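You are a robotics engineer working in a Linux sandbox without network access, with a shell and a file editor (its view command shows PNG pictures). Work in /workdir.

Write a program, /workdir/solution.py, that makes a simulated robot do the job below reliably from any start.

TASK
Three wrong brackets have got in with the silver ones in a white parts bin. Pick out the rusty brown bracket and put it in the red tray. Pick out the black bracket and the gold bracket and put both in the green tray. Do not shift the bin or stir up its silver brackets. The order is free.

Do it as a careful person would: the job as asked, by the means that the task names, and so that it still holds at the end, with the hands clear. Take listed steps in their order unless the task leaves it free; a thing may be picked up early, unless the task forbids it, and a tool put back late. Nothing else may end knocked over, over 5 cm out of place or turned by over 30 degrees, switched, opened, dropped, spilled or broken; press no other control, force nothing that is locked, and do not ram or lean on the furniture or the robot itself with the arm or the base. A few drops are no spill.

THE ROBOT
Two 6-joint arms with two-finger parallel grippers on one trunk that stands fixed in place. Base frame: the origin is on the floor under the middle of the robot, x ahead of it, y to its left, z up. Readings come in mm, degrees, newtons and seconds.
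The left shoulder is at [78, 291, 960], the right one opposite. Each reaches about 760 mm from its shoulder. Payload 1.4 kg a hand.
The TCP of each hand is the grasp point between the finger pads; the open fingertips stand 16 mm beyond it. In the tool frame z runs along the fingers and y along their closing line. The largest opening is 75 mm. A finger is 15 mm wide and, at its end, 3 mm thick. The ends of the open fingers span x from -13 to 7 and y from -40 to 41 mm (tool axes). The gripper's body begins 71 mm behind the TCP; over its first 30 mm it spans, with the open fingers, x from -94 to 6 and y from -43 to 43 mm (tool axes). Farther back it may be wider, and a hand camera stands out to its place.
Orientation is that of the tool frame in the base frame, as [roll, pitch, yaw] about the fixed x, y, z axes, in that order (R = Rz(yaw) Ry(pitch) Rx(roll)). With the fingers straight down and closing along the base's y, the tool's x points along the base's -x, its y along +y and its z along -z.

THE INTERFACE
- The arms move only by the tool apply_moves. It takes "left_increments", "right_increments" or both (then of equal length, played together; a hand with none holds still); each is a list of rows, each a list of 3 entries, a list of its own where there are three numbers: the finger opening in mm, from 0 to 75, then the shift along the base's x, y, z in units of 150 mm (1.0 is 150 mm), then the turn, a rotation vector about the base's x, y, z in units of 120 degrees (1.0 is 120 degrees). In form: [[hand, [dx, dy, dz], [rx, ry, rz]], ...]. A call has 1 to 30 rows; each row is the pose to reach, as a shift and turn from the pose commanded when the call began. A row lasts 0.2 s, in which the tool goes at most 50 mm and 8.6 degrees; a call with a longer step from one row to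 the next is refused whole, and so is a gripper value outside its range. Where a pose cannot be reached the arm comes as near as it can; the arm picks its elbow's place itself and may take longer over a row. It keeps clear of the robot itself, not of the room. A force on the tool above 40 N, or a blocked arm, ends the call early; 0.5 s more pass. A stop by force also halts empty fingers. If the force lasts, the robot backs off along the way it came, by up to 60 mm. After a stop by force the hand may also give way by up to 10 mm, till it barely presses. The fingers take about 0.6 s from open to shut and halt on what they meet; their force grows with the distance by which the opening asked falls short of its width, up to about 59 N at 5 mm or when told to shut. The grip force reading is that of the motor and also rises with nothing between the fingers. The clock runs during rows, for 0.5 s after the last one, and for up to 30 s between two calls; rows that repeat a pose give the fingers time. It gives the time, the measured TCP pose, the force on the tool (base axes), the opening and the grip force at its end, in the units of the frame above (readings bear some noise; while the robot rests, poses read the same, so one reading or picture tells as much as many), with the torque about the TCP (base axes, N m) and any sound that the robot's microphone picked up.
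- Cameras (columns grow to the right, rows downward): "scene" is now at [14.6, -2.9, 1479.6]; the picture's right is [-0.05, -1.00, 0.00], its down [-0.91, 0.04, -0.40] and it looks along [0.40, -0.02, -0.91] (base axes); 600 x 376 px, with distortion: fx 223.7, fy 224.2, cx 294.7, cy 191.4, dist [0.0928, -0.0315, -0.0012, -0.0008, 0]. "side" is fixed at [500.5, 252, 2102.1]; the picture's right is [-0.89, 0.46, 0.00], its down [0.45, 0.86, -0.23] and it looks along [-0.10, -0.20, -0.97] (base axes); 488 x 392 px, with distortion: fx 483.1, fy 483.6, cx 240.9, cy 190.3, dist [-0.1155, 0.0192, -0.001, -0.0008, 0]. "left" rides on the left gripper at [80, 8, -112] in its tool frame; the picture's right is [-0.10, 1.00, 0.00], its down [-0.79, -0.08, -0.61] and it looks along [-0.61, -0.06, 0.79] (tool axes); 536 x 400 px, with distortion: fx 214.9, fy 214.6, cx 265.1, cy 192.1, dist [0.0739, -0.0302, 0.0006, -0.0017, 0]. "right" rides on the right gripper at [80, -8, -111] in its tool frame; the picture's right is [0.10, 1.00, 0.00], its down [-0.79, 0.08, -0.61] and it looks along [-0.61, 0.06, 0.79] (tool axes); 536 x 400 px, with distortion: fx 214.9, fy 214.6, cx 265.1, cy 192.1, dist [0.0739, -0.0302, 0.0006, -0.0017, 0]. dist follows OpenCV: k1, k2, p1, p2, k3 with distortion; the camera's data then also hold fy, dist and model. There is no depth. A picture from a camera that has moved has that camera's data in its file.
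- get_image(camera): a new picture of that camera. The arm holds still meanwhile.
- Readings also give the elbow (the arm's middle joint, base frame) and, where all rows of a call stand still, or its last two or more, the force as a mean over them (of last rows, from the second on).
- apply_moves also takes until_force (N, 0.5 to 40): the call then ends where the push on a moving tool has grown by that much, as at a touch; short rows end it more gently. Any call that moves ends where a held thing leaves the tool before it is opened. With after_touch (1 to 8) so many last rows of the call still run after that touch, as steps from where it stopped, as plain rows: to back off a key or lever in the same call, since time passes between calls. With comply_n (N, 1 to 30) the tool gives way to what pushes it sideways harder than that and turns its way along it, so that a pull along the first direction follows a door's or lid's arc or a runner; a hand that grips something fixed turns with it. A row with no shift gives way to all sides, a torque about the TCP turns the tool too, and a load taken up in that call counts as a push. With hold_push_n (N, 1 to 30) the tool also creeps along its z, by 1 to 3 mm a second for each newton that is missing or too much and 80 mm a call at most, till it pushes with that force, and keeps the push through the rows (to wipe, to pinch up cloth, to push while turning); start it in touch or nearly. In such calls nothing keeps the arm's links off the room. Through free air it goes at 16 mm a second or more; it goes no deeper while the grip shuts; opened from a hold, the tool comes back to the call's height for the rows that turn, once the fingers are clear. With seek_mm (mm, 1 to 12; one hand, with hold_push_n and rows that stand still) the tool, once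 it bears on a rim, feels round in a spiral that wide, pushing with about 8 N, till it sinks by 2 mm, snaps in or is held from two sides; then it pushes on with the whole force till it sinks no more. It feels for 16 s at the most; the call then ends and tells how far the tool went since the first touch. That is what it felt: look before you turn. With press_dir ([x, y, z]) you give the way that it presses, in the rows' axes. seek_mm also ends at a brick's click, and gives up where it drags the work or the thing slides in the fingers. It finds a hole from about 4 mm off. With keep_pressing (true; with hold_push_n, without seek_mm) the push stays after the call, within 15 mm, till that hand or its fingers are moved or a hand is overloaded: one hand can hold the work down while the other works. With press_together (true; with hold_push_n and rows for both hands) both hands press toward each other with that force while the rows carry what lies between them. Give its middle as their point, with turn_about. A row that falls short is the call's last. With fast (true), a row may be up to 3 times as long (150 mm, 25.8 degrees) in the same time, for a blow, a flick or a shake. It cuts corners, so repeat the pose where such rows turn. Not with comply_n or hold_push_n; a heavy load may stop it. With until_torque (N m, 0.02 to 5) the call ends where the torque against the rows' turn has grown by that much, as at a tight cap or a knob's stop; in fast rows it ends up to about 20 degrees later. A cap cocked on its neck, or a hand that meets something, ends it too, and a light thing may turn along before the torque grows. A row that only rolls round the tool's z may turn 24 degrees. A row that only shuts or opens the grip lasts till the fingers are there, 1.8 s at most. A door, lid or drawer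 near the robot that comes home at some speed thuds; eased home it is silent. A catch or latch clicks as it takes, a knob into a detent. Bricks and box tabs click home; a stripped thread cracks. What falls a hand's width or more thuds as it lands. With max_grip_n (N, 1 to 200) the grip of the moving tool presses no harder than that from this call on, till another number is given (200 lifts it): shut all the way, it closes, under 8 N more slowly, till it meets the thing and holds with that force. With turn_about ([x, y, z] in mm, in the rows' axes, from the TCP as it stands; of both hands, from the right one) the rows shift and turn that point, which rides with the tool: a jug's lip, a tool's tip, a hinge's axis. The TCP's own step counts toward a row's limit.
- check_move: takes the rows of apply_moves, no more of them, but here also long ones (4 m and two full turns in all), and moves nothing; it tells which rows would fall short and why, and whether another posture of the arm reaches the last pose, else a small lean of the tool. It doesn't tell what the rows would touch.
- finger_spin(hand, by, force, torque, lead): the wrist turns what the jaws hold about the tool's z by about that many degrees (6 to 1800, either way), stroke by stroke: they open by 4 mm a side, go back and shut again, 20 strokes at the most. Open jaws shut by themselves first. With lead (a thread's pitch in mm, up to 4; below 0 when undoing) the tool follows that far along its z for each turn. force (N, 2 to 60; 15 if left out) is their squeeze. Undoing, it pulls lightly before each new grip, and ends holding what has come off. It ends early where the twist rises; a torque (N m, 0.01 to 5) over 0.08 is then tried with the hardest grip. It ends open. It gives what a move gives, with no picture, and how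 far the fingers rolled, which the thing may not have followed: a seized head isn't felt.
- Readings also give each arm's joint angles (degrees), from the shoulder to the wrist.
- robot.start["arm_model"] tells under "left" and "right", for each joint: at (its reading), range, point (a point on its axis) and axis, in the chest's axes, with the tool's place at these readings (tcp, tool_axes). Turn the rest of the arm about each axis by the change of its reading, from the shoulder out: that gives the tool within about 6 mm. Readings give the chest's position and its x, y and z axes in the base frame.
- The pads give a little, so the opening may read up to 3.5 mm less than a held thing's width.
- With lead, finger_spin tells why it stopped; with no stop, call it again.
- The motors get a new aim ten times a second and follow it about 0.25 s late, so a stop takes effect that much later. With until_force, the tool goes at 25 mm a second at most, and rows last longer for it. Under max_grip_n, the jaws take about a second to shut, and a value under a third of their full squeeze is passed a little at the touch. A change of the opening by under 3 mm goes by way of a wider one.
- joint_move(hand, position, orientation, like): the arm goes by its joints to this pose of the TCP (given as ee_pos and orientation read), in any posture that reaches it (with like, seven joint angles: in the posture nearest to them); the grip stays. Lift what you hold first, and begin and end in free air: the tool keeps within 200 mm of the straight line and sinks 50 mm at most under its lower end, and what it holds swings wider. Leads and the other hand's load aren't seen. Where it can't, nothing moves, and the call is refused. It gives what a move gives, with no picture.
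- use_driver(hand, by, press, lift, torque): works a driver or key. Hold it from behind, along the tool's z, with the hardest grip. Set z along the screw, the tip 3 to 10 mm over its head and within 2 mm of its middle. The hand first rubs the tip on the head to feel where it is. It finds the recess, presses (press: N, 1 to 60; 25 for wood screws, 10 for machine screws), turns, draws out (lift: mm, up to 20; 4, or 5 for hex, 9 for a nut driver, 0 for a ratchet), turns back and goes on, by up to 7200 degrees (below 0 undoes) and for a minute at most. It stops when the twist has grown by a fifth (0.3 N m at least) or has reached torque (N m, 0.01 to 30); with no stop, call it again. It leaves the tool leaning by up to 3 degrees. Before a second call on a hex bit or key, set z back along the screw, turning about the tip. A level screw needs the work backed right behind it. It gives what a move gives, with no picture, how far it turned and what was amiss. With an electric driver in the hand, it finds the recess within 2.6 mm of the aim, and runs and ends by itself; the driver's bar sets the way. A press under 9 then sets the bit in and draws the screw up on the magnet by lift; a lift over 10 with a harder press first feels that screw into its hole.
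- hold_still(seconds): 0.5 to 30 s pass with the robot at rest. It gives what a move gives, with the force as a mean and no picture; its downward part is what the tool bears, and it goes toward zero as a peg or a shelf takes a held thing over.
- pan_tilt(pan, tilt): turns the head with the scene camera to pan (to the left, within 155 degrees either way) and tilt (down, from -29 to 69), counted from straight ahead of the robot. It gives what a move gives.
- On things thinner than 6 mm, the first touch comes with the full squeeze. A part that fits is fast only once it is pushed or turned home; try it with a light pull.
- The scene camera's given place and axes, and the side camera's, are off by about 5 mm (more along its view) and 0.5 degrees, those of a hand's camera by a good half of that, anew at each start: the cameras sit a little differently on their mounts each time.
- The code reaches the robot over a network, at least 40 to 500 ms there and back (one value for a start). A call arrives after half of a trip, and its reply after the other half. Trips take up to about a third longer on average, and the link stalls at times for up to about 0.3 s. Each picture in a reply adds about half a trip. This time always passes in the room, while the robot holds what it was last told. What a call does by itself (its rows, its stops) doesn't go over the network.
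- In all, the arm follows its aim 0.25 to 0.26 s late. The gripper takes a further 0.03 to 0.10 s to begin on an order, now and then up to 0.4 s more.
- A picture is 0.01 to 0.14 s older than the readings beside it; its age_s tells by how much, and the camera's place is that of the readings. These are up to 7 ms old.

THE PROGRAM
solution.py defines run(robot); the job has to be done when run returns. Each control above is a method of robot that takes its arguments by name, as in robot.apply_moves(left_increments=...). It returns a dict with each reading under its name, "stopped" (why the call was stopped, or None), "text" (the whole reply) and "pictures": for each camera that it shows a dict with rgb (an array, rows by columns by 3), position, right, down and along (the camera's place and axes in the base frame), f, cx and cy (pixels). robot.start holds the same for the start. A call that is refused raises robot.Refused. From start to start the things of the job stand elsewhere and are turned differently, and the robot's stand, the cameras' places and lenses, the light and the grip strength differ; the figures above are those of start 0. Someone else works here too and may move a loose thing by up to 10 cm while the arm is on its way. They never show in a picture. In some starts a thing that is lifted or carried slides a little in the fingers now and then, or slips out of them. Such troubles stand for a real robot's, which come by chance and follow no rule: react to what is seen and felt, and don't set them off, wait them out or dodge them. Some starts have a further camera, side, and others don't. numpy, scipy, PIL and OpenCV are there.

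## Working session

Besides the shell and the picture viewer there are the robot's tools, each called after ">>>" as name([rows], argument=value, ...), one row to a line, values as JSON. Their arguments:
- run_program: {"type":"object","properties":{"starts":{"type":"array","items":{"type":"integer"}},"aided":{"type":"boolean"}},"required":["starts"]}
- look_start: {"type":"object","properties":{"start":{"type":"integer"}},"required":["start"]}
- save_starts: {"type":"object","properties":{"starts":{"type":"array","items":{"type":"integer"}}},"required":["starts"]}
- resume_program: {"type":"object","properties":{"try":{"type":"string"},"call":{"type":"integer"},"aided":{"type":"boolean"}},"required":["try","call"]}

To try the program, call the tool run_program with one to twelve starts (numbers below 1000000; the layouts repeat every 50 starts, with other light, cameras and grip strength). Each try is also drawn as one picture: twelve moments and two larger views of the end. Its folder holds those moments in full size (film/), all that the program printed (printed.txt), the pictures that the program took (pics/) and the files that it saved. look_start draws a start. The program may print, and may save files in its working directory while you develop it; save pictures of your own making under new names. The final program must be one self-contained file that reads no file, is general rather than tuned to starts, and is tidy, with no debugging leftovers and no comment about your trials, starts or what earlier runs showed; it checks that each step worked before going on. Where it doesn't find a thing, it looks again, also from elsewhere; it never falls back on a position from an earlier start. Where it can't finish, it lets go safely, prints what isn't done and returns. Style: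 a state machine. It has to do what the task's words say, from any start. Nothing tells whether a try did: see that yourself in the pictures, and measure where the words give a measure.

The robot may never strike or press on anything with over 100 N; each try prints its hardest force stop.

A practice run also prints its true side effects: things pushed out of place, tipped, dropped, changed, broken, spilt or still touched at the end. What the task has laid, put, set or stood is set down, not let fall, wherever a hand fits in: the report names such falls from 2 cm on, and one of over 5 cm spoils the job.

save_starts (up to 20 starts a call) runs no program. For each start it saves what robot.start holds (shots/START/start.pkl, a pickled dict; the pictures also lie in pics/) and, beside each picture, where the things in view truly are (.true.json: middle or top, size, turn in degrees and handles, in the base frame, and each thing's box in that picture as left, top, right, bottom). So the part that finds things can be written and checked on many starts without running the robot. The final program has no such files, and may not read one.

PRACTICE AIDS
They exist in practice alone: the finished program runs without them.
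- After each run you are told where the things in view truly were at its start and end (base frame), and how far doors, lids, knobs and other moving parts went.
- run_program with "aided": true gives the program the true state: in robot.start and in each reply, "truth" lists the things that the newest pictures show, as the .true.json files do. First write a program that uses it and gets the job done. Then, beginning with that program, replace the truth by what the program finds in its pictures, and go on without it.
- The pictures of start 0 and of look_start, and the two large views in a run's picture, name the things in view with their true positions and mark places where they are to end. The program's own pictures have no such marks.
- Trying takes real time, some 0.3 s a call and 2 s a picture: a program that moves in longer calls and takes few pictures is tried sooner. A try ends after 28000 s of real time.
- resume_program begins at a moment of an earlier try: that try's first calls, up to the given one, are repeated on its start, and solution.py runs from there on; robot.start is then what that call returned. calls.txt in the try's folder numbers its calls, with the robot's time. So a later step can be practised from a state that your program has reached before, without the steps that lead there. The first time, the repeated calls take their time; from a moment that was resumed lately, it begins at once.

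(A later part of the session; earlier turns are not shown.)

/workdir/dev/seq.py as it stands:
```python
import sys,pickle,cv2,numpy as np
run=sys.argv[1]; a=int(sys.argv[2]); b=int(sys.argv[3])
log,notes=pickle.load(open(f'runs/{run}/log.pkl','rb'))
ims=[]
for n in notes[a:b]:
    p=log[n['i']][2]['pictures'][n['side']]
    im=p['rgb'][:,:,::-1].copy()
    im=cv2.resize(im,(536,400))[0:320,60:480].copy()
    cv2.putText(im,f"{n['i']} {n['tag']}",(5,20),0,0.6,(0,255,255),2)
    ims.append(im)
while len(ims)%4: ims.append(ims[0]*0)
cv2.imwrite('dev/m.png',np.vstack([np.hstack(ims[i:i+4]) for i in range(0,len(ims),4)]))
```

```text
grip True tip in box [-25.   -1.1  42.2] lean 15 level [-2.8  0.2 -0. ] 1.9 w 13.7 F [3.9, -1.6, 3.3] [519.0, 111.0, 824.0] -23.0 0
lift True tip in box [-27.5   0.7  88.5] lean 15 level [-2.8  0.2 -0. ] 1.4 w 13.7 F [-2.6, 1.5, -1.6] [517.0, 113.0, 870.0] -23.0 1
tray_hi True tip in box [28.9 -1.9 89.7] lean 15 level [-3.8 -3.9  0. ] 4.8 w 13.7 F [6.0, 0.0, -0.2] [514.0, 274.0, 870.0] 5.0 1
tray_mid True tip in box [16.4 -1.8 36.9] lean 15 level [-3.8 -3.1  0. ] 4.7 w 13.7 F [-1.4, 1.6, 0.9] [524.0, 274.0, 817.0] 0.0 3
RELOC False
tray_low False tip in box [17.9 -1.1 11.8] lean 15 level [-3.8 -3.1  0. ] 4.7 w 13.7 F [1.8, 0.1, 0.5] [517.0, 274.0, 792.0] -1.0 3
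tray_down True tip in box [23.  -0.8  8.2] lean 15 level [-4.1 -3.7  0. ] 4.5 w 13.7 F [5.1, -0.8, -0.1] [516.0, 274.0, 789.0] 5.0 2
MOVED pass tray [536.0, 272.0, 794.0] [536.0, 270.0, 794.0] 179.0 179.0
tray_after True tip in box [26.3 -1.7 87.6] lean 15 level [-3.2 -4.2  0. ] 4.0 w 22.5 F [-0.6, 0.1, -1.8] [516.0, 272.0, 788.0] 5.0 0

start 15: the program ran to its end; ended at 96 s after 82 calls; force stops 0; side effects: none; picture: runs/008_start15/film.png
truly, at the start (base frame, mm): black bracket middle [476.0, 70.0, 824.0], turned 0.0 degrees; pass tray middle [563.0, 270.0, 794.0], turned 68.0 degrees; yellow zinc bracket middle [476.0, 43.0, 824.0], turned 0.0 degrees; rusty bracket middle [476.0, 97.0, 824.0], turned 0.0 degrees; reject tray middle [453.0, -74.0, 794.0], turned -115.0 degrees; steel bracket middle [524.0, 107.0, 824.0], turned -179.0 degrees; white parts bin middle [500.0, 70.0, 813.0], turned -90.0 degrees; steel bracket middle [528.0, 91.0, 824.0], turned 177.0 degrees; steel bracket middle [517.0, 62.0, 824.0], turned 117.0 degrees; steel bracket middle [525.0, 62.0, 827.0], turned 165.0 degrees; steel bracket middle [522.0, 51.0, 829.0], turned 153.0 degrees; steel bracket middle [523.0, 48.0, 829.0], turned 153.0 degrees; steel bracket middle [535.0, 76.0, 826.0], turned -93.0 degrees; steel bracket middle [524.0, 31.0, 826.0], turned -13.0 degrees; steel bracket middle [542.0, 53.0, 831.0], turned 85.0 degrees
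truly, at the end (base frame, mm): black bracket middle [573.0, 290.0, 788.0], turned -23.0 degrees; pass tray middle [564.0, 272.0, 794.0], turned 68.0 degrees; yellow zinc bracket middle [557.0, 252.0, 788.0], turned -22.0 degrees; rusty bracket middle [458.0, -77.0, 789.0], turned -25.0 degrees; reject tray middle [453.0, -74.0, 794.0], turned -115.0 degrees
 True tip in box [-25.6 -26.   41.9] lean 15 level [ 2.4  3.3 -0. ] -4.2 w 13.5 F [0.8, -0.3, 2.9] [476.0, 44.0, 824.0] 0.0 0
lift True tip in box [-25.1 -27.5  89. ] lean 15 level [ 2.5  3.4 -0. ] -5.1 w 13.5 F [1.1, -0.5, -1.3] [476.0, 43.0, 871.0] 0.0 0
tray_hi True tip in box [-18.9   5.5  94.7] lean 15 level [-1.3  0.   0. ] -1.2 w 13.4 F [-8.2, 0.7, -1.7] [557.0, 252.0, 874.0] -22.0 2
tray_mid True tip in box [-18.8  -8.3  41.1] lean 15 level [-1.   1.6  0. ] -0.0 w 13.4 F [-8.7, 1.5, -0.2] [566.0, 248.0, 820.0] -22.0 3
tray_low True tip in box [-21.6   1.1  12.9] lean 15 level [-1.6  2.4 -0. ] -0.7 w 13.4 F [6.8, -0.7, -0.2] [556.0, 250.0, 791.0] -22.0 2
tray_down True tip in box [-21.2   0.8  10.4] lean 15 level [-1.6  2.9  0. ] -0.4 w 13.4 F [8.8, -0.6, 3.1] [556.0, 250.0, 789.0] -21.0 2
tray_after True tip in box [-18.7   1.7  86.5] lean 15 level [-2.2  2.5  0. ] -1.5 w 22.5 F [-0.8, 0.4, -2.1] [556.0, 250.0, 788.0] -22.0 0
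== black bracket left [-26.   0.  40.]
hover True tip in box [-25.3   8.   91.5] lean 15 level [2.2 3.5 0. ] -2.6 w 25.4 F [-4.9, 2.7, -2.3] [476.0, 70.0, 824.0] 0.0 0
mid True tip in box [-28.   -0.3  65.5] lean 15 level [2.3 3.4 0. ] -4.5 w 25.4 F [7.4, -4.9, 1.2] [476.0, 70.0, 824.0] 0.0 0
low True tip in box [-25.2   1.1  55.7] lean 15 level [ 2.1  3.4 -0. ] -3.4 w 25.4 F [-1.9, -0.1, 1.2] [476.0, 70.0, 824.0] 0.0 0
down True tip in box [-25.6   1.4  42.1] lean 15 level [1.7 3.4 0. ] -3.7 w 25.4 F [0.0, -0.2, 2.8] [476.0, 70.0, 824.0] 0.0 0
grip True tip in box [-25.6   2.3  42.1] lean 15 level [ 1.9  3.3 -0. ] -3.7 w 13.4 F [-1.4, 1.1, 1.2] [475.0, 72.0, 825.0] 0.0 1
lift True tip in box [-26.6  -1.1  88.5] lean 15 level [2.1 3.5 0. ] -4.6 w 13.4 F [1.0, 0.5, -2.6] [474.0, 69.0, 871.0] 0.0 1
tray_hi True tip in box [20.7  6.9 93.6] lean 15 level [-1.2 -0.3  0. ] -0.8 w 13.4 F [-7.6, -0.5, -2.2] [571.0, 290.0, 874.0] -23.0 2
tray_mid True tip in box [23.6 -3.7 39.7] lean 15 level [-0.3  1.  -0. ] 0.7 w 13.4 F [-12.5, 0.8, -0.4] [577.0, 290.0, 820.0] -22.0 5
tray_low True tip in box [20.3 -1.1 12.7] lean 15 level [ 0.2  1.9 -0. ] -0.5 w 13.4 F [5.6, -1.0, -0.1] [573.0, 288.0, 793.0] -23.0 4
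tray_down True tip in box [20.5 -0.1  7.7] lean 15 level [-0.2  2.3  0. ] -0.7 w 13.4 F [7.0, -0.1, 0.3] [572.0, 288.0, 789.0] -23.0 3
MOVED pass tray [563.0, 270.0, 794.0] [564.0, 272.0, 794.0] 68.0 68.0
tray_after True tip in box [19.5  1.4 91.3] lean 15 level [0.4 1.3 0. ] -0.5 w 22.5 F [-6.2, 0.8, -0.8] [573.0, 290.0, 788.0] -23.0 0

start 27: the program ran to its end; ended at 99 s after 85 calls; force stops 0; side effects: none; picture: runs/008_start27/film.png
truly, at the start (base frame, mm): black bracket middle [476.0, 70.0, 824.0], turned 0.0 degrees; pass tray middle [413.0, 273.0, 794.0], turned -130.0 degrees; yellow zinc bracket middle [476.0, 43.0, 824.0], turned 0.0 degrees; rusty bracket middle [476.0, 97.0, 824.0], turned 0.0 degrees; reject tray middle [459.0, -188.0, 794.0], turned -166.0 degrees; steel bracket middle [524.0, 107.0, 824.0], turned -179.0 degrees; white parts bin middle [500.0, 70.0, 813.0], turned -90.0 degrees; steel bracket middle [528.0, 91.0, 824.0], turned 177.0 degrees; steel bracket middle [517.0, 62.0, 824.0], turned 117.0 degrees; steel bracket middle [525.0, 62.0, 827.0], turned 165.0 degrees; steel bracket middle [522.0, 51.0, 829.0], turned 153.0 degrees; steel bracket middle [523.0, 48.0, 829.0], turned 153.0 degrees; steel bracket middle [535.0, 76.0, 826.0], turned -93.0 degrees; steel bracket middle [524.0, 31.0, 826.0], turned -13.0 degrees; steel bracket middle [527.0, 32.0, 824.0], turned -11.0 degrees; steel bracket middle [542.0, 53.0, 831.0], turned 85.0 degrees
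truly, at the end (base frame, mm): black bracket middle [402.0, 254.0, 788.0], turned -40.0 degrees; pass tray middle [415.0, 271.0, 794.0], turned -130.0 degrees; yellow zinc bracket middle [430.0, 283.0, 788.0], turned -42.0 degrees; rusty bracket middle [466.0, -184.0, 789.0], turned 14.0 degrees; reject tray middle [459.0, -188.0, 794.0], turned -166.0 degrees
truly, parts that move: lamp button slides from 0 (shut) to 2 (open) mm: -0 at the start, -0 to -0 on the way, -0 at the end
1.8  0.4 -0. ] -0.9 w 13.7 F [4.8, -3.2, 3.4] [476.0, 44.0, 825.0] 0.0 0
lift True tip in box [-26.2 -27.2  88.7] lean 15 level [ 1.8  0.5 -0. ] -1.3 w 13.7 F [0.4, 0.6, -2.1] [475.0, 43.0, 871.0] 0.0 0
tray_hi True tip in box [-15.8  -8.9  93.1] lean 15 level [ 0.3 -1.1  0. ] 3.0 w 13.7 F [5.4, 0.1, 0.6] [422.0, 289.0, 873.0] -36.0 2
tray_mid True tip in box [-24.2   2.7  39. ] lean 15 level [ 1.1 -0.3 -0. ] 4.2 w 13.7 F [0.1, 0.6, 1.3] [433.0, 288.0, 819.0] -40.0 4
tray_low True tip in box [-20.9   0.1  12.9] lean 15 level [ 1.6 -0.1 -0. ] 3.8 w 13.7 F [0.6, -0.1, 2.4] [429.0, 287.0, 793.0] -41.0 2
tray_down True tip in box [-22.    0.8   8.3] lean 15 level [ 1.7  0.3 -0. ] 3.7 w 13.7 F [1.6, -0.4, 4.3] [430.0, 287.0, 789.0] -41.0 2
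MOVED pass tray [413.0, 273.0, 794.0] [415.0, 274.0, 794.0] -130.0 -130.0
tray_after True tip in box [-21.1  -2.4  91. ] lean 15 level [ 1.1  1.7 -0. ] 6.1 w 21.6 F [0.3, -1.4, -2.1] [431.0, 287.0, 788.0] -41.0 0
== black bracket left [-26.   0.  40.]
hover True tip in box [-25.9   0.6  85.8] lean 15 level [ 1.5  0.5 -0. ] 0.0 w 24.4 F [-4.2, 4.6, -1.6] [476.0, 70.0, 824.0] 0.0 0
mid True tip in box [-27.8  -1.   66.4] lean 15 level [1.8 0.5 0. ] -0.1 w 24.4 F [-7.5, 3.8, -1.2] [476.0, 70.0, 824.0] 0.0 0
low True tip in box [-25.2   0.7  52.4] lean 15 level [ 1.6  0.5 -0. ] -0.1 w 24.4 F [0.9, -1.1, 1.2] [476.0, 70.0, 824.0] 0.0 0
down True tip in box [-24.9   0.5  42. ] lean 15 level [1.4 0.4 0. ] -0.2 w 24.4 F [0.7, -1.1, 1.6] [476.0, 70.0, 824.0] 0.0 0
grip True tip in box [-24.7   1.4  42. ] lean 15 level [1.5 0.4 0. ] -0.1 w 13.5 F [1.9, -1.0, 3.1] [476.0, 71.0, 825.0] 0.0 0
lift True tip in box [-25.8  -0.1  88.7] lean 15 level [ 1.8  0.7 -0. ] -0.8 w 13.5 F [0.7, 0.3, -2.6] [475.0, 70.0, 871.0] 0.0 1
tray_hi True tip in box [19.6 -6.  96.7] lean 15 level [ 1.   1.6 -0. ] 5.7 w 13.5 F [4.8, 0.2, 0.2] [399.0, 261.0, 875.0] -36.0 2
tray_mid True tip in box [22.7 -1.1 32.4] lean 15 level [0.4 1.1 0. ] 2.2 w 13.5 F [-1.8, 0.8, 1.3] [401.0, 256.0, 814.0] -40.0 1
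tray_low True tip in box [22.2 -0.4 14.1] lean 15 level [0.5 1.2 0. ] 2.1 w 13.5 F [-0.3, 1.0, 1.6] [402.0, 257.0, 796.0] -40.0 2
tray_down True tip in box [22.2 -0.1  6.6] lean 15 level [0.7 1.3 0. ] 2.1 w 13.5 F [-1.0, 0.3, 3.7] [402.0, 256.0, 789.0] -40.0 1
MOVED pass tray [415.0, 274.0, 794.0] [415.0, 271.0, 794.0] -130.0 -130.0
tray_after True tip in box [18.1 -2.6 91.6] lean 15 level [ 1.1  1.2 -0. ] 4.9 w 21.5 F [-3.8, 0.3, -2.5] [402.0, 254.0, 788.0] -40.0 0

start 28: the program ran to its end; ended at 97 s after 83 calls; force stops 0; side effects: none; picture: runs/008_start28/film.png
truly, at the start (base frame, mm): black bracket middle [287.0, 315.0, 824.0], turned 45.0 degrees; pass tray middle [136.0, 537.0, 794.0], turned -118.0 degrees; yellow zinc bracket middle [306.0, 296.0, 824.0], turned 45.0 degrees; rusty bracket middle [268.0, 334.0, 824.0], turned 45.0 degrees; reject tray middle [409.0, 93.0, 794.0], turned 132.0 degrees; steel bracket middle [334.0, 334.0, 829.0], turned -162.0 degrees; steel bracket middle [322.0, 339.0, 824.0], turned 162.0 degrees; steel bracket middle [336.0, 333.0, 829.0], turned -162.0 degrees; steel bracket middle [327.0, 345.0, 827.0], turned -150.0 degrees; steel bracket middle [295.0, 376.0, 824.0], turned -134.0 degrees; steel bracket middle [309.0, 366.0, 824.0], turned -138.0 degrees; steel bracket middle [324.0, 361.0, 826.0], turned -48.0 degrees; steel bracket middle [346.0, 350.0, 831.0], turned 130.0 degrees; steel bracket middle [349.0, 322.0, 826.0], turned 32.0 degrees; steel bracket middle [350.0, 325.0, 824.0], turned 34.0 degrees; white parts bin middle [304.0, 332.0, 813.0], turned -45.0 degrees
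truly, at the end (base frame, mm): black bracket middle [205.0, 410.0, 784.0], turned -171.0 degrees; pass tray middle [139.0, 536.0, 794.0], turned -119.0 degrees; yellow zinc bracket middle [149.0, 556.0, 788.0], turned 62.0 degrees; rusty bracket middle [409.0, 92.0, 788.0], turned -49.0 degrees; reject tray middle [411.0, 95.0, 794.0], turned 132.0 degrees; steel bracket middle [295.0, 376.0, 824.0], turned -134.0 degrees; steel bracket middle [309.0, 366.0, 824.0], turned -138.0 degrees; steel bracket middle [325.0, 361.0, 826.0], turned -48.0 degrees; steel bracket middle [327.0, 344.0, 827.0], turned -150.0 degrees; steel bracket middle [322.0, 339.0, 824.0], turned 163.0 degrees; steel bracket middle [346.0, 350.0, 831.0], turned 131.0 degrees; steel bracket middle [334.0, 334.0, 829.0], turned -162.0 degrees; steel bracket middle [336.0, 333.0, 829.0], turned -162.0 degrees; white parts bin middle [304.0, 332.0, 813.0], turned -45.0 degrees; steel bracket middle [349.0, 322.0, 826.0], turned 32.0 degrees; steel bracket middle [350.0, 325.0, 824.0], turned 34.0 degrees
truly, parts that move: lamp button slides from 0 (shut) to 2 (open) mm: -0 at the start, -0 to -0 on the way, -0 at the end; right cupboard left door turns from 0 (shut) to 100 (open) degrees: 0 at the start, 0 to 0 on the way, 0 at the end; sample button slides from 0 (shut) to 2 (open) mm: -0 at the start, -0 to -0 on the way, -0 at the end
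_hi True tip in box [-23.   11.2  88.2] lean 15 level [-2.4 -1.9 -0. ] -1.5 w 13.6 F [0.3, -4.6, 0.9] [156.0, 553.0, 870.0] 65.0 3
tray_mid True tip in box [-20.3   0.4  37.2] lean 15 level [-2.3 -2.5  0. ] -1.7 w 13.6 F [0.8, -0.2, 3.0] [146.0, 555.0, 819.0] 62.0 1
tray_low True tip in box [-17.6  -0.3  14.1] lean 15 level [-2.3 -2.5  0. ] -1.8 w 13.6 F [-1.4, -1.6, 2.5] [145.0, 555.0, 796.0] 62.0 1
tray_down True tip in box [-20.    0.2   6.7] lean 15 level [-2.3 -2.5 -0. ] -1.3 w 13.6 F [-1.2, -3.5, 5.5] [146.0, 557.0, 789.0] 62.0 1
MOVED pass tray [136.0, 537.0, 794.0] [139.0, 536.0, 794.0] -118.0 -119.0
tray_after True tip in box [-23.4  -4.   88.3] lean 15 level [-2.2 -2.1 -0. ] -1.9 w 21.7 F [1.1, 0.2, -1.5] [149.0, 556.0, 788.0] 62.0 0
== black bracket left [-2.60416306e+01  2.22044605e-15  4.00000000e+01]
hover True tip in box [-24.8  -0.3  93.9] lean 15 level [-1.3  0.4 -0. ] 1.9 w 24.5 F [-3.4, 1.6, -0.6] [287.0, 315.0, 824.0] 45.0 0
mid True tip in box [-26.2  -1.8  69.3] lean 15 level [-1.5  0.4 -0. ] 1.5 w 24.5 F [2.4, -1.1, -0.2] [287.0, 315.0, 824.0] 45.0 0
low True tip in box [-25.9   1.   52.1] lean 15 level [-1.6  0.3  0. ] 1.6 w 24.5 F [0.1, -0.7, 1.9] [287.0, 315.0, 824.0] 45.0 0
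down True tip in box [-26.    0.9  42. ] lean 15 level [-1.5  0.2  0. ] 1.9 w 24.5 F [-0.4, 0.1, 5.5] [287.0, 315.0, 824.0] 45.0 0
grip True tip in box [-25.4   0.3  41.9] lean 15 level [-1.6  0.3 -0. ] 1.7 w 13.7 F [0.1, 1.1, 5.1] [287.0, 315.0, 825.0] 45.0 0
lift True tip in box [-25.9   0.2  91.4] lean 15 level [-1.5  0.5  0. ] 1.5 w 13.7 F [0.7, 0.7, -2.8] [286.0, 315.0, 874.0] 45.0 0
RELOC False
tray_hi False tip in box [ 79.4 136.7  93.2] lean 15 level [-1.5  0.5  0. ] 1.5 w 13.7 F [3.2, 0.2, 1.5] [224.0, 397.0, 875.0] 53.0 2
RELOC False
tray_hi False tip in box [ 80.2 136.5  92.5] lean 15 level [-1.5  0.5  0. ] 1.5 w 13.7 F [2.3, 0.6, 0.7] [224.0, 397.0, 874.0] 53.0 2
RELOC False
tray_mid False tip in box [ 80.3 136.6  92.4] lean 15 level [-1.5  0.5  0. ] 1.5 w 13.7 F [2.3, 1.1, 1.0] [224.0, 397.0, 874.0] 53.0 2
RELOC False
tray_low False tip in box [ 80.3 136.5  92.4] lean 15 level [-1.5  0.5  0. ] 1.5 w 13.7 F [3.3, 0.5, 0.4] [224.0, 397.0, 874.0] 53.0 2
RELOC False
tray_down False tip in box [ 80.4 136.4  92.3] lean 15 level [-1.5  0.5  0. ] 1.5 w 13.7 F [1.9, -0.3, 0.0] [224.0, 397.0, 874.0] 53.0 2
RELOC False
tray_after False tip in box [ 80.6 136.8  92.2] lean 15 level [-1.5  0.5  0. ] 1.5 w 21.5 F [0.6, 0.2, 0.4] [205.0, 410.0, 784.0] -171.0 180

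start 39: the program ran to its end; ended at 105 s after 80 calls; force stops 0; side effects: none; picture: runs/008_start39/film.png
truly, at the start (base frame, mm): black bracket middle [315.0, -287.0, 824.0], turned -45.0 degrees; pass tray middle [429.0, -90.0, 794.0], turned 68.0 degrees; yellow zinc bracket middle [296.0, -306.0, 824.0], turned -45.0 degrees; rusty bracket middle [335.0, -268.0, 824.0], turned -45.0 degrees; reject tray middle [209.0, -499.0, 794.0], turned -16.0 degrees; steel bracket middle [322.0, -349.0, 826.0], turned -58.0 degrees; steel bracket middle [333.0, -336.0, 829.0], turned 108.0 degrees; steel bracket middle [335.0, -334.0, 829.0], turned 108.0 degrees; steel bracket middle [325.0, -350.0, 824.0], turned -56.0 degrees; steel bracket middle [339.0, -322.0, 824.0], turned 72.0 degrees; steel bracket middle [345.0, -327.0, 827.0], turned 120.0 degrees; steel bracket middle [350.0, -346.0, 831.0], turned 40.0 degrees; steel bracket middle [362.0, -324.0, 826.0], turned -138.0 degrees; white parts bin middle [332.0, -304.0, 813.0], turned -135.0 degrees; steel bracket middle [367.0, -309.0, 824.0], turned 132.0 degrees; steel bracket middle [376.0, -295.0, 824.0], turned 136.0 degrees
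truly, at the end (base frame, mm): black bracket middle [436.0, -66.0, 788.0], turned 68.0 degrees; pass tray middle [429.0, -88.0, 794.0], turned 68.0 degrees; yellow zinc bracket middle [422.0, -104.0, 788.0], turned 68.0 degrees; rusty bracket middle [216.0, -500.0, 788.0], turned -17.0 degrees; reject tray middle [209.0, -501.0, 794.0], turned -16.0 degrees; steel bracket middle [322.0, -349.0, 826.0], turned -58.0 degrees; steel bracket middle [325.0, -350.0, 824.0], turned -56.0 degrees; steel bracket middle [333.0, -336.0, 829.0], turned 108.0 degrees; steel bracket middle [335.0, -333.0, 829.0], turned 108.0 degrees; steel bracket middle [350.0, -346.0, 831.0], turned 41.0 degrees; steel bracket middle [345.0, -327.0, 827.0], turned 120.0 degrees; steel bracket middle [339.0, -322.0, 824.0], turned 73.0 degrees; steel bracket middle [362.0, -324.0, 826.0], turned -138.0 degrees; white parts bin middle [332.0, -304.0, 813.0], turned -135.0 degrees; steel bracket middle [367.0, -309.0, 824.0], turned 132.0 degrees; steel bracket middle [376.0, -295.0, 824.0], turned 136.0 degrees
truly, parts that move: right cupboard left door turns from 0 (shut) to 100 (open) degrees: 0 at the start, 0 to 0 on the way, 0 at the end; lamp head turns from -30 (shut) to 45 (open) degrees: 45 at the start, 45 to 45 on the way, 45 at the end
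 tip in box [-24.8 -25.2  42.2] lean 15 level [ 0.8  0.9 -0. ] 1.7 w 13.4 F [-0.7, 0.4, 5.1] [298.0, -305.0, 824.0] -45.0 0
lift True tip in box [-25.5 -27.5  91.4] lean 15 level [ 0.8  1.  -0. ] 1.3 w 13.4 F [0.7, -0.3, -2.7] [296.0, -306.0, 873.0] -45.0 0
tray_hi True tip in box [-30.8  -2.7  93.6] lean 15 level [1.6 0.7 0. ] 3.5 w 13.4 F [-3.0, -1.5, 0.1] [422.0, -114.0, 872.0] 68.0 2
tray_mid True tip in box [-18.5  -0.6  37. ] lean 15 level [ 0.9  1.  -0. ] 2.9 w 13.4 F [1.3, 0.1, 0.4] [424.0, -104.0, 816.0] 68.0 2
tray_low True tip in box [-18.8   1.8  14.5] lean 15 level [0.5 1.  0. ] 2.5 w 13.4 F [-0.1, 0.0, 1.3] [421.0, -104.0, 794.0] 68.0 2
tray_down True tip in box [-18.9   0.8   8.3] lean 15 level [0.4 1.  0. ] 2.4 w 13.4 F [1.4, 1.4, 3.9] [422.0, -105.0, 788.0] 68.0 1
tray_after True tip in box [-23.4   0.1  89.3] lean 15 level [0.8 0.6 0. ] 3.4 w 22.3 F [-0.8, 1.2, -1.9] [422.0, -105.0, 788.0] 68.0 0
== black bracket right [-25.33452378   0.70710678  40.        ]
hover True tip in box [-27.7  -2.6  88.1] lean 15 level [0.7 1.2 0. ] 1.4 w 25.4 F [2.2, 1.8, -1.1] [316.0, -287.0, 824.0] -45.0 0
mid True tip in box [-26.2   0.3  67. ] lean 15 level [ 0.7  1.1 -0. ] 1.5 w 25.4 F [0.6, 1.0, 0.6] [316.0, -287.0, 824.0] -45.0 0
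low True tip in box [-26.    0.6  51.6] lean 15 level [ 0.6  1.  -0. ] 1.4 w 25.4 F [0.2, 0.6, 0.0] [316.0, -287.0, 824.0] -45.0 0
down True tip in box [-25.7   0.9  42.2] lean 15 level [0.6 1.  0. ] 1.5 w 25.4 F [0.1, 0.8, 5.3] [316.0, -287.0, 824.0] -45.0 0
grip True tip in box [-25.4   1.9  42.3] lean 15 level [0.6 0.9 0. ] 1.5 w 13.6 F [1.2, 1.5, 5.1] [317.0, -286.0, 825.0] -45.0 0
lift True tip in box [-25.3   0.6  90.8] lean 15 level [ 0.7  1.3 -0. ] 1.3 w 13.6 F [0.4, 0.4, -2.9] [316.0, -286.0, 873.0] -45.0 0
tray_hi True tip in box [14.  -2.2 94.1] lean 15 level [0.7 1.  0. ] 3.4 w 13.6 F [-4.4, -2.5, -0.8] [437.0, -75.0, 873.0] 68.0 2
tray_mid True tip in box [21.7 -0.3 37. ] lean 15 level [0.6 1.  0. ] 2.3 w 13.6 F [0.7, 0.2, 2.5] [438.0, -68.0, 817.0] 68.0 2
tray_low True tip in box [22.4  0.6 14.7] lean 15 level [ 0.4  1.1 -0. ] 1.7 w 13.6 F [1.0, 0.3, 1.1] [437.0, -68.0, 795.0] 68.0 1
tray_down True tip in box [23.   0.7  8.2] lean 15 level [0.3 1.1 0. ] 1.8 w 13.6 F [-0.6, 0.4, 2.1] [437.0, -68.0, 789.0] 68.0 1
MOVED pass tray [429.0, -90.0, 794.0] [429.0, -88.0, 794.0] 68.0 68.0
tray_after True tip in box [18.9 -0.2 87.4] lean 15 level [ 0.1  1.  -0. ] 2.3 w 22.4 F [0.0, -0.5, -1.9] [436.0, -66.0, 788.0] 68.0 0
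```

```bash
cd /workdir; cat > dev/calls.py <<'E'
import sys,pickle,numpy as np
run=sys.argv[1]; a=int(sys.argv[2]); b=int(sys.argv[3])
log,notes=pickle.load(open(f'runs/{run}/log.pkl','rb'))
tags={n['i']:n['tag'] for n in notes}
for i in range(a,min(b,len(log))):
    n,k,r=log[i]
    if n=='get_image': print(i,'img',k,tags.get(i)); continue
    side=k.get('hand') or ('left' if 'left_increments' in k else 'right')
    rows=k.get(side+'_increments',[])
    print(i,n,side,len(rows),'t',r['clock'],r[side+'_ee_pos'],r[side+'_orientation'],'J',r[side+'_joint angles'],'F',r[side+'_contact_force'],'w',r[side+'_grip_width'],r['stopped'])
    print('     ',' | '.join(l for l in r['text'].split('\n') if not l.startswith(('left_','right_','clock','chest','head')))[:400])
E
python dev/calls.py 008_start10 48 54; python dev/calls.py 008_start28 68 78
```

```text
48 img {'camera': 'left'} grip
49 apply_moves left 6 t 61.4 [526.3, -5.0, 880.1] [175.4, 25.6, 173.4] J [36.0, 67.4, 0.0, 23.4, 68.7, 106.3, 27.4] F [7.1, -5.5, 0.3] w 13.3 None
      left joints allow a turn about the tool's z of: [0.0, -90.0]
50 img {'camera': 'left'} lift
51 apply_moves left 11 t 64.9 [561.1, 272.1, 882.0] [176.0, 14.6, 177.3] J [4.5, 53.5, 0.0, 48.4, 63.6, 94.4, 1.8] F [-0.2, -0.4, 0.6] w 13.3 None
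      left joints allow a turn about the tool's z of: [120.0, -120.0]
52 img {'camera': 'left'} tray_hi
53 apply_moves left 5 t 67.0 [559.8, 272.4, 829.1] [177.0, 12.7, 172.6] J [4.2, 56.5, 0.0, 54.8, 55.9, 92.3, -3.2] F [-6.7, 0.1, 0.5] w 13.3 None
      left joints allow a turn about the tool's z of: [110.0, -120.0]
68 img {'camera': 'left'} tray_hi
69 apply_moves left 6 t 83.4 [220.8, 401.3, 887.9] [179.6, 17.0, -130.1] J [-31.3, -21.6, 0.0, 142.6, 43.0, 95.7, 17.8] F [2.3, 0.6, 0.7] w 13.7 None
      left hand out of reach, approached as far as the arm can: row 1 (row 1: the arm would meet the robot's body; short by 31.0 mm and 2.0 degrees) | left joints allow a turn about the tool's z of: [0.0, -110.0]
70 img {'camera': 'left'} tray_hi
71 apply_moves left 12 t 85.1 [220.8, 401.2, 887.8] [179.6, 17.0, -130.1] J [-31.3, -21.6, 0.0, 142.6, 43.0, 95.7, 17.8] F [2.3, 1.1, 1.0] w 13.7 None
      left hand out of reach, approached as far as the arm can: row 1 (row 1: the arm would meet the robot's body; short by 15.0 mm and 1.0 degrees) | left joints allow a turn about the tool's z of: [0.0, -110.0]
72 img {'camera': 'left'} tray_mid
73 apply_moves left 18 t 86.9 [220.7, 401.2, 887.8] [179.6, 17.0, -130.1] J [-31.3, -21.7, 0.0, 142.6, 43.0, 95.7, 17.8] F [3.3, 0.5, 0.4] w 13.7 None
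      left hand out of reach, approached as far as the arm can: row 1 (row 1: the arm would meet the robot's body; short by 12.0 mm and 1.0 degrees) | left joints allow a turn about the tool's z of: [0.0, -110.0]
74 img {'camera': 'left'} tray_low
75 apply_moves left 30 t 88.7 [220.7, 401.2, 887.7] [179.6, 17.0, -130.1] J [-31.3, -21.7, 0.0, 142.6, 43.0, 95.7, 17.8] F [2.6, 1.4, -0.3] w 13.7 None
      left hand out of reach, approached as far as the arm can: row 1 (row 1: the arm would meet the robot's body; short by 7.0 mm and 1.0 degrees) | left joints allow a turn about the tool's z of: [0.0, -110.0]
76 apply_moves left 6 t 89.6 [220.6, 401.2, 887.7] [179.6, 17.0, -130.1] J [-31.3, -21.7, 0.0, 142.6, 43.0, 95.7, 17.8] F [1.9, -0.3, 0.0] w 13.7 None
      left hand out of reach, approached as far as the arm can: row 1 (row 1: the arm would meet the robot's body; short by 5.0 mm and 0.0 degrees) | left joints allow a turn about the tool's z of: [0.0, -110.0]
77 img {'camera': 'left'} tray_down
```

View /workdir/runs/008_start10/film.png

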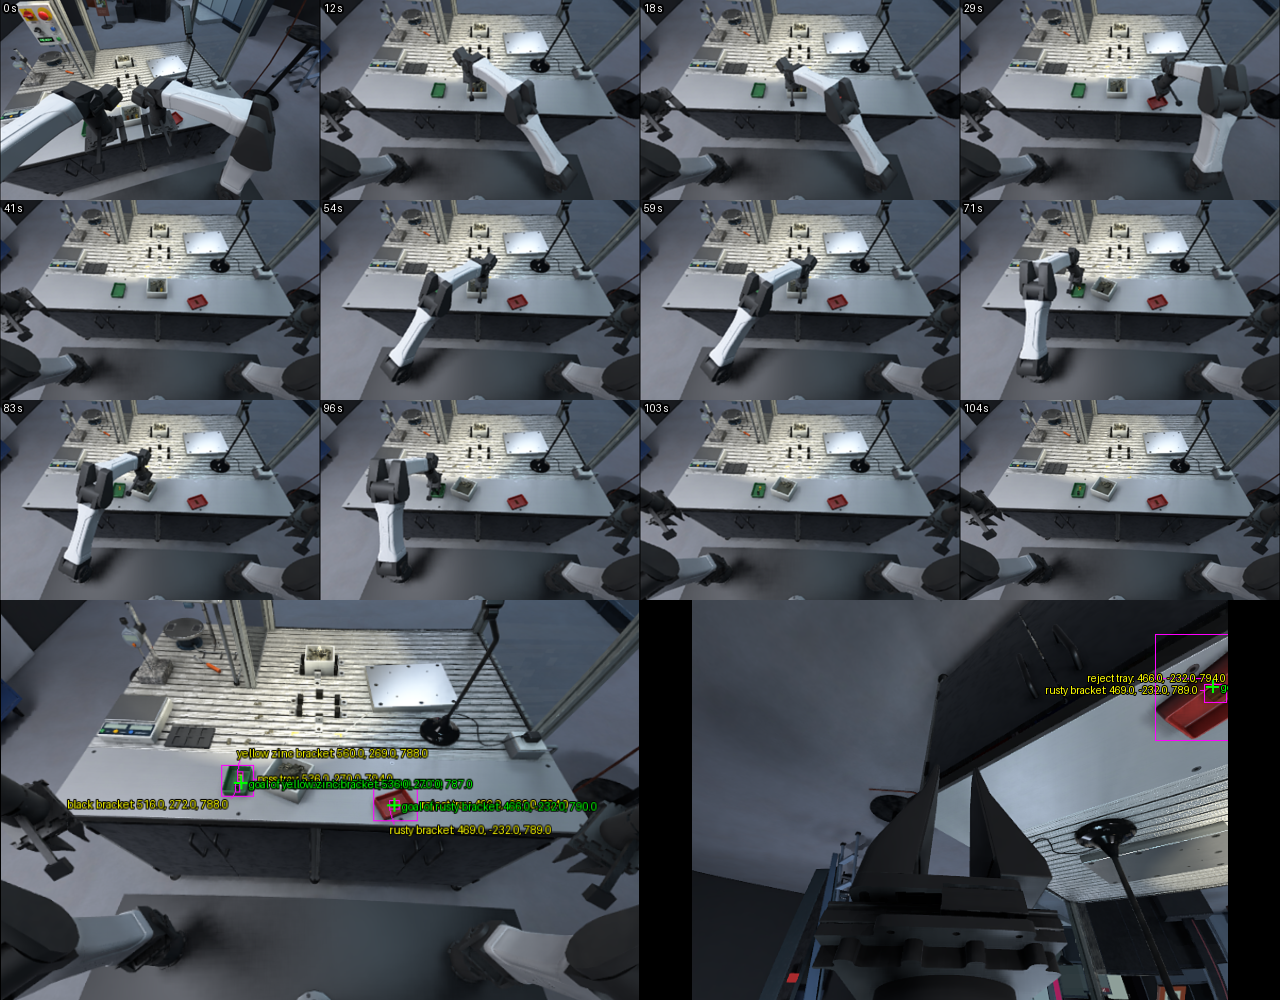

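```bash
cd /workdir; python - <<'E'
import pickle,numpy as np
np.set_printoptions(suppress=True,precision=1,linewidth=160)
log,notes=pickle.load(open('runs/008_start10/log.pkl','rb'))
for i in (49,51):
    n,k,r=log[i]
    print(i, r['text'][:600] if i==51 else '')
    for row in k['left_increments']: print(row[0],np.array(row[1])*150,np.array(row[2])*120)
log,notes=pickle.load(open('runs/008_start28/log.pkl','rb'))
n,k,r=log[67]
print(n,r['text'][:900])
for row in k['left_increments']: print(row[0],np.array(row[1])*150,np.array(row[2])*120)
E
ls runs/008_start10/film; grep -n "" runs/008_start10/calls.txt | sed -n 52,60p | cut -c1-200
```

```text
49 
0 [-0.2 -2.2 15.6] [-1.  0.  0.]
0 [-1.1 -1.4 20.1] [-0.8  0.5  0.1]
0 [-1.1 -1.4 30.1] [-0.8  0.5  0.1]
0 [-1.1 -1.4 40.1] [-0.8  0.5  0.1]
0 [-1.2 -1.3 50. ] [-0.8  0.5  0.1]
0 [-1.2 -1.3 50. ] [-0.8  0.5  0.1]
51 clock: 64.9
left_ee_pos: [561.1, 272.1, 882.0]
left_orientation: [176.0, 14.6, 177.3]
left_contact_force: [-0.2, -0.4, 0.6]
left_torque: [-0.02, 0.01, 0.07]
left_grip_width: 13.3
left_grip_force: 55.9
left_joint angles: [4.5, 53.5, 0.0, 48.4, 63.6, 94.4, 1.8]
left_elbow: [292.7, 278.9, 1114.3]
right_ee_pos: [220.1, -463.4, 1000.6]
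right_orientation: [179.3, 14.9, 134.9]
right_contact_force: [1.0, -0.2, -1.3]
right_torque: [0.01, -0.05, 0.0]
right_grip_width: 22.5
right_grip_force: 0.1
right_joint angles: [-46.1, -13.4, 0.0, 110.9, 67.6, 89.0, -1.0]
right_elbow: [30.0, -269.0, 1219.0]
left join
0 [ 4.2 29.1  1.6] [-0.2  0.7  0.1]
0 [ 7.4 56.8  1.5] [-0.1  1.8  0.4]
0 [10.6 84.5  1.3] [-0.1  2.9  0.7]
0 [ 13.8 112.2   1.2] [0.  4.  1.1]
0 [ 17.1 139.8   1.1] [0.1 5.1 1.4]
0 [ 17.2 168.5   0.6] [0.4 7.  1.7]
0 [ 20.2 196.    0.6] [0.5 8.1 2.1]
0 [ 25.7 223.1  -6.4] [0.6 9.6 2.4]
0 [ 28.9 250.7  -6.5] [ 0.6 10.7  2.7]
0 [ 32.1 278.3  -6.5] [ 0.6 11.9  3.1]
0 [ 32.1 278.3  -6.5] [ 0.6 11.9  3.1]
apply_moves clock: 81.7
left_ee_pos: [221.3, 401.9, 888.6]
left_orientation: [179.7, 17.1, -130.1]
left_contact_force: [3.2, 0.2, 1.5]
left_torque: [0.0, 0.07, 0.06]
left_grip_width: 13.7
left_grip_force: 59.3
left_joint angles: [-31.3, -21.6, 0.0, 142.4, 43.0, 95.7, 17.8]
left_elbow: [-7.4, 258.6, 1207.7]
left hand out of reach, approached as far as the arm can: row 4 (row 4: the arm would meet the robot's body; short by 7.0 mm and 1.0 degrees)
right_ee_pos: [222.5, -462.9, 999.3]
right_orientation: [-179.7, 14.7, 134.7]
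right_contact_force: [-0.4, -0.7, 0.3]
right_torque: [0.01, 0.01, -0.05]
right_grip_width: 75.0
right_grip_force: 0.1
right_joint angles: [-44.9, -13.0, 0.0, 110.9, 67.4, 90.4, 0.4]
right_elbow: [33.7, -270.6, 1216.7]
left joints allow a turn about the tool's z of: [0.0, -110.0]
chest position: [0.1, -0.1, 960.0]
chest axes: [[1.0, 0.0, 0.0], [0.0, 1.0, 0.0], [0.0, 0.0, 1.0]]
head 
0 [-22.   22.9  -2.9] [-0.4  0.4  1.9]
0 [-39.8  45.1  -3.1] [-0.4  0.4  4. ]
0 [-56.3  67.7  -3.2] [-0.3  0.2  6.1]
0 [-71.7  91.3  -3. ] [-0.1 -0.3  8.2]
0 [-89. 114.  -3.] [ 0.  -0.3 10.3]
0 [-104.1  139.5   -2.7] [-0.2 -0.  12.4]
0 [-121.9  162.5   -2.8] [-0.2 -0.1 14.5]
0 [-139.7  185.4   -2.9] [-0.2 -0.1 16.6]
0 [-157.5  208.3   -3.1] [-0.2 -0.1 18.7]
0 [-157.5  208.3   -3.1] [-0.2 -0.1 18.7]
00_0s.png
01_12s.png
02_18s.png
03_29s.png
04_41s.png
05_54s.png
06_59s.png
07_71s.png
08_83s.png
09_96s.png
10_103s.png
11_104s.png
52:52 65.0 s get_image
53:53 67.0 s apply_moves
54:54 67.1 s get_image
55:55 68.8 s apply_moves
56:56 68.9 s get_image
57:57 70.6 s apply_moves
58:58 70.8 s get_image
59:59 72.3 s apply_moves
60:60 74.3 s apply_moves
```

```bash
cd /workdir; python dev/seq.py 008_start10 18 26
```

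```text
(no output)
```

View /workdir/dev/m.png

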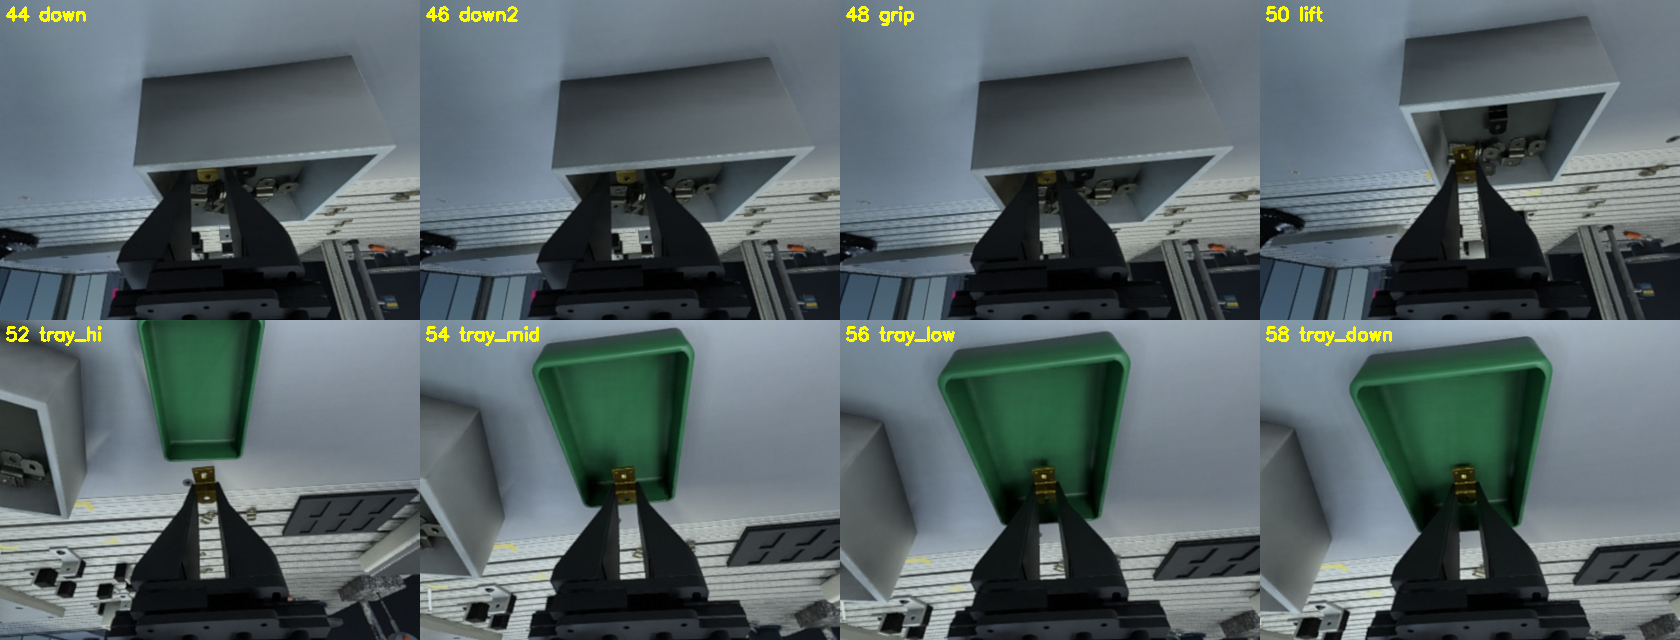

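```bash
cd /workdir; cp solution.py dev/gather_full.py; python - <<'E'
import pickle,numpy as np
log,notes=pickle.load(open('runs/008_start10/log.pkl','rb'))
rows=log[51][1]['left_increments']
open('solution.py','w').write(f'''
rows={rows!r}
def run(robot):
    robot.apply_moves(left_increments=[[0,[-0.05*k/4,0,0.3*k/4],[0,0,0]] for k in (1,2,3,4,4)])
    r=robot.apply_moves(left_increments=rows)
    print(r['left_ee_pos'])
    r=robot.get_image(camera='left')
    print([(t['name'],t['centre'],t['yaw']) for t in r['truth'] if 'bin' in t['name']])
''')
E
```

```text
(no output)
```

>>> resume_program(try="008_start10", call=50, aided=true)

```text
start 10: the program ran to its end; ended at 65 s after 3 calls; force stops 0; side effects: gold bracket is still touched; picture: runs/009_start10/film.png
truly, at the start (base frame, mm): black bracket middle [526.0, 20.0, 824.0], turned 0.0 degrees; pass tray middle [536.0, 272.0, 794.0], turned 178.0 degrees; yellow zinc bracket middle [526.0, -7.0, 824.0], turned 0.0 degrees; rusty bracket middle [526.0, 47.0, 824.0], turned 0.0 degrees; reject tray middle [466.0, -232.0, 794.0], turned 113.0 degrees; white parts bin middle [550.0, 20.0, 813.0], turned -90.0 degrees; steel bracket middle [574.0, -19.0, 826.0], turned -13.0 degrees; steel bracket middle [572.0, 1.0, 829.0], turned 153.0 degrees; steel bracket middle [573.0, -2.0, 829.0], turned 153.0 degrees; steel bracket middle [567.0, 12.0, 824.0], turned 117.0 degrees; steel bracket middle [575.0, 12.0, 827.0], turned 165.0 degrees; steel bracket middle [574.0, 57.0, 824.0], turned -179.0 degrees; steel bracket middle [592.0, 3.0, 831.0], turned 85.0 degrees; steel bracket middle [578.0, 41.0, 824.0], turned 177.0 degrees; steel bracket middle [585.0, 26.0,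 826.0], turned -93.0 degrees
truly, at the end (base frame, mm): black bracket middle [526.0, 20.0, 824.0], turned 0.0 degrees; pass tray middle [536.0, 272.0, 794.0], turned 178.0 degrees; yellow zinc bracket middle [547.0, 272.0, 887.0], turned 4.0 degrees; rusty bracket middle [470.0, -232.0, 789.0], turned 23.0 degrees; reject tray middle [466.0, -232.0, 794.0], turned 113.0 degrees; steel bracket middle [721.0, 273.0, 784.0], turned -26.0 degrees; steel bracket middle [721.0, 340.0, 783.0], turned 8.0 degrees; steel bracket middle [574.0, 57.0, 824.0], turned -179.0 degrees; steel bracket middle [578.0, 41.0, 824.0], turned 177.0 degrees; steel bracket middle [585.0, 26.0, 826.0], turned -93.0 degrees; steel bracket middle [775.0, 200.0, 784.0], turned -85.0 degrees; white parts bin middle [550.0, 20.0, 813.0], turned -90.0 degrees; steel bracket middle [575.0, 12.0, 827.0], turned 165.0 degrees; steel bracket middle [567.0, 12.0, 824.0], turned 118.0 degrees; steel bracket middle [592.0, 3.0, 831.0], turned 85.0 degrees; steel bracket middle [572.0, 1.0, 829.0], turned 153.0 degrees
[547.7, 273.9, 897.4]
[('white parts bin', [550.0, 20.0, 813.0], -90.0)]
```

```bash
cd /workdir; python - <<'E'
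import pickle,numpy as np
log,notes=pickle.load(open('runs/008_start10/log.pkl','rb'))
rows=log[51][1]['left_increments']
open('solution.py','w').write(f'''
rows={rows!r}
def run(robot):
    print(robot.check_move(left_increments=rows)['text'][:500])
    r=robot.apply_moves(left_increments=rows[:2])
    print(r['left_ee_pos'],r['left_joint angles'],r['left_orientation'])
    r=robot.get_image(camera='left')
    print([(t['name'],t['centre'],t['yaw']) for t in r['truth'] if 'steel' not in t['name']])
''')
E
```

```text
(no output)
```

>>> resume_program(try="008_start10", call=50, aided=true)

```text
start 10: the program ran to its end; ended at 62 s after 3 calls; force stops 0; side effects: gold bracket is still touched; picture: runs/010_start10/film.png
truly, at the start (base frame, mm): black bracket middle [526.0, 20.0, 824.0], turned 0.0 degrees; pass tray middle [536.0, 272.0, 794.0], turned 178.0 degrees; yellow zinc bracket middle [526.0, -7.0, 824.0], turned 0.0 degrees; rusty bracket middle [526.0, 47.0, 824.0], turned 0.0 degrees; reject tray middle [466.0, -232.0, 794.0], turned 113.0 degrees; white parts bin middle [550.0, 20.0, 813.0], turned -90.0 degrees; steel bracket middle [574.0, -19.0, 826.0], turned -13.0 degrees; steel bracket middle [572.0, 1.0, 829.0], turned 153.0 degrees; steel bracket middle [573.0, -2.0, 829.0], turned 153.0 degrees; steel bracket middle [567.0, 12.0, 824.0], turned 117.0 degrees; steel bracket middle [575.0, 12.0, 827.0], turned 165.0 degrees; steel bracket middle [574.0, 57.0, 824.0], turned -179.0 degrees; steel bracket middle [592.0, 3.0, 831.0], turned 85.0 degrees; steel bracket middle [578.0, 41.0, 824.0], turned 177.0 degrees; steel bracket middle [585.0, 26.0, 826.0], turned -93.0 degrees
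truly, at the end (base frame, mm): black bracket middle [526.0, 20.0, 824.0], turned 0.0 degrees; pass tray middle [536.0, 272.0, 794.0], turned 178.0 degrees; yellow zinc bracket middle [512.0, 61.0, 851.0], turned 2.0 degrees; rusty bracket middle [470.0, -232.0, 789.0], turned 23.0 degrees; reject tray middle [466.0, -232.0, 794.0], turned 113.0 degrees; steel bracket middle [574.0, 57.0, 824.0], turned -179.0 degrees; steel bracket middle [577.0, 41.0, 824.0], turned 177.0 degrees; white parts bin middle [550.0, 20.0, 813.0], turned -90.0 degrees; steel bracket middle [567.0, 12.0, 824.0], turned 118.0 degrees; steel bracket middle [575.0, 12.0, 827.0], turned 165.0 degrees; steel bracket middle [585.0, 26.0, 826.0], turned -93.0 degrees; steel bracket middle [572.0, 1.0, 829.0], turned 153.0 degrees; steel bracket middle [573.0, -2.0, 829.0], turned 153.0 degrees; steel bracket middle [592.0, 3.0, 831.0], turned 86.0 degrees; steel bracket middle [574.0, -19.0, 826.0], turned -13.0 degrees; steel bracket middle [577.0, -18.0, 824.0], turned -11.0 degrees
every row is in reach
[535.7, 51.6, 887.2] [29.9, 54.2, 0.0, 47.1, 57.2, 103.5, 22.9] [176.3, 24.9, 174.7]
[('black bracket', [526.0, 20.0, 824.0], 0.0), ('pass tray', [536.0, 272.0, 794.0], 178.0), ('yellow zinc bracket', [513.0, 60.0, 851.0], 2.0), ('rusty bracket', [470.0, -232.0, 789.0], 23.0), ('reject tray', [466.0, -232.0, 794.0], 113.0), ('white parts bin', [550.0, 20.0, 813.0], -90.0)]
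```

```bash
cd /workdir; ls runs/010_start10/pics | tail -5; cat runs/010_start10/calls.txt | tail -5; for f in runs/010_start10/pics/*left.json; do echo $f; cat $f | tr -d ' \n' | cut -c1-400; echo; done | tail -8; python - <<'E'
import pickle,numpy as np
log,notes=pickle.load(open('runs/008_start10/log.pkl','rb'))
for i in (48,50,52): 
    p=log[i][2]['pictures']['left']; print(i,p['position'],p['along'])
E
```

```text
062_left.json
062_left.png
065_left.json
065_left.png
49 61.4 s apply_moves
50 61.0 s get_image
51 61.2 s check_move
52 62.2 s apply_moves
53 62.3 s get_image
runs/010_start10/pics/062_left.json
{"position":[407.6,7.8,949.1],"right":[0.1671,0.9796,0.112],"down":[0.4304,-0.1748,0.8855],"along":[0.8871,-0.0999,-0.4507],"f":214.9,"cx":265.1,"cy":192.1,"fy":214.6,"dist":[0.0739,-0.0302,0.0006,-0.0017,0],"model":"radial","age_s":0.03}

runs/010_start10/pics/065_left.json
{"position":[417.3,63.4,959.4],"right":[0.1528,0.9836,0.0957],"down":[0.4365,-0.154,0.8864],"along":[0.8866,-0.0936,-0.4529],"f":214.9,"cx":265.1,"cy":192.1,"fy":214.6,"dist":[0.0739,-0.0302,0.0006,-0.0017,0],"model":"radial","age_s":0.031}

48 [408.1   6.7 903.7] [ 0.894  -0.0993 -0.4369]
50 [407.    7.6 946.3] [ 0.886  -0.0989 -0.453 ]
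52 [456.1 276.9 970.3] [ 0.7894 -0.0422 -0.6125]
```

```bash
cd /workdir; python - <<'E'
import cv2,numpy as np
a=cv2.imread('runs/010_start10/pics/062_left.png');b=cv2.imread('runs/010_start10/pics/065_left.png')
cv2.imwrite('dev/m.png',cv2.resize(np.hstack([a,b]),None,fx=1.5,fy=1.5))
E
```

```text
(no output)
```

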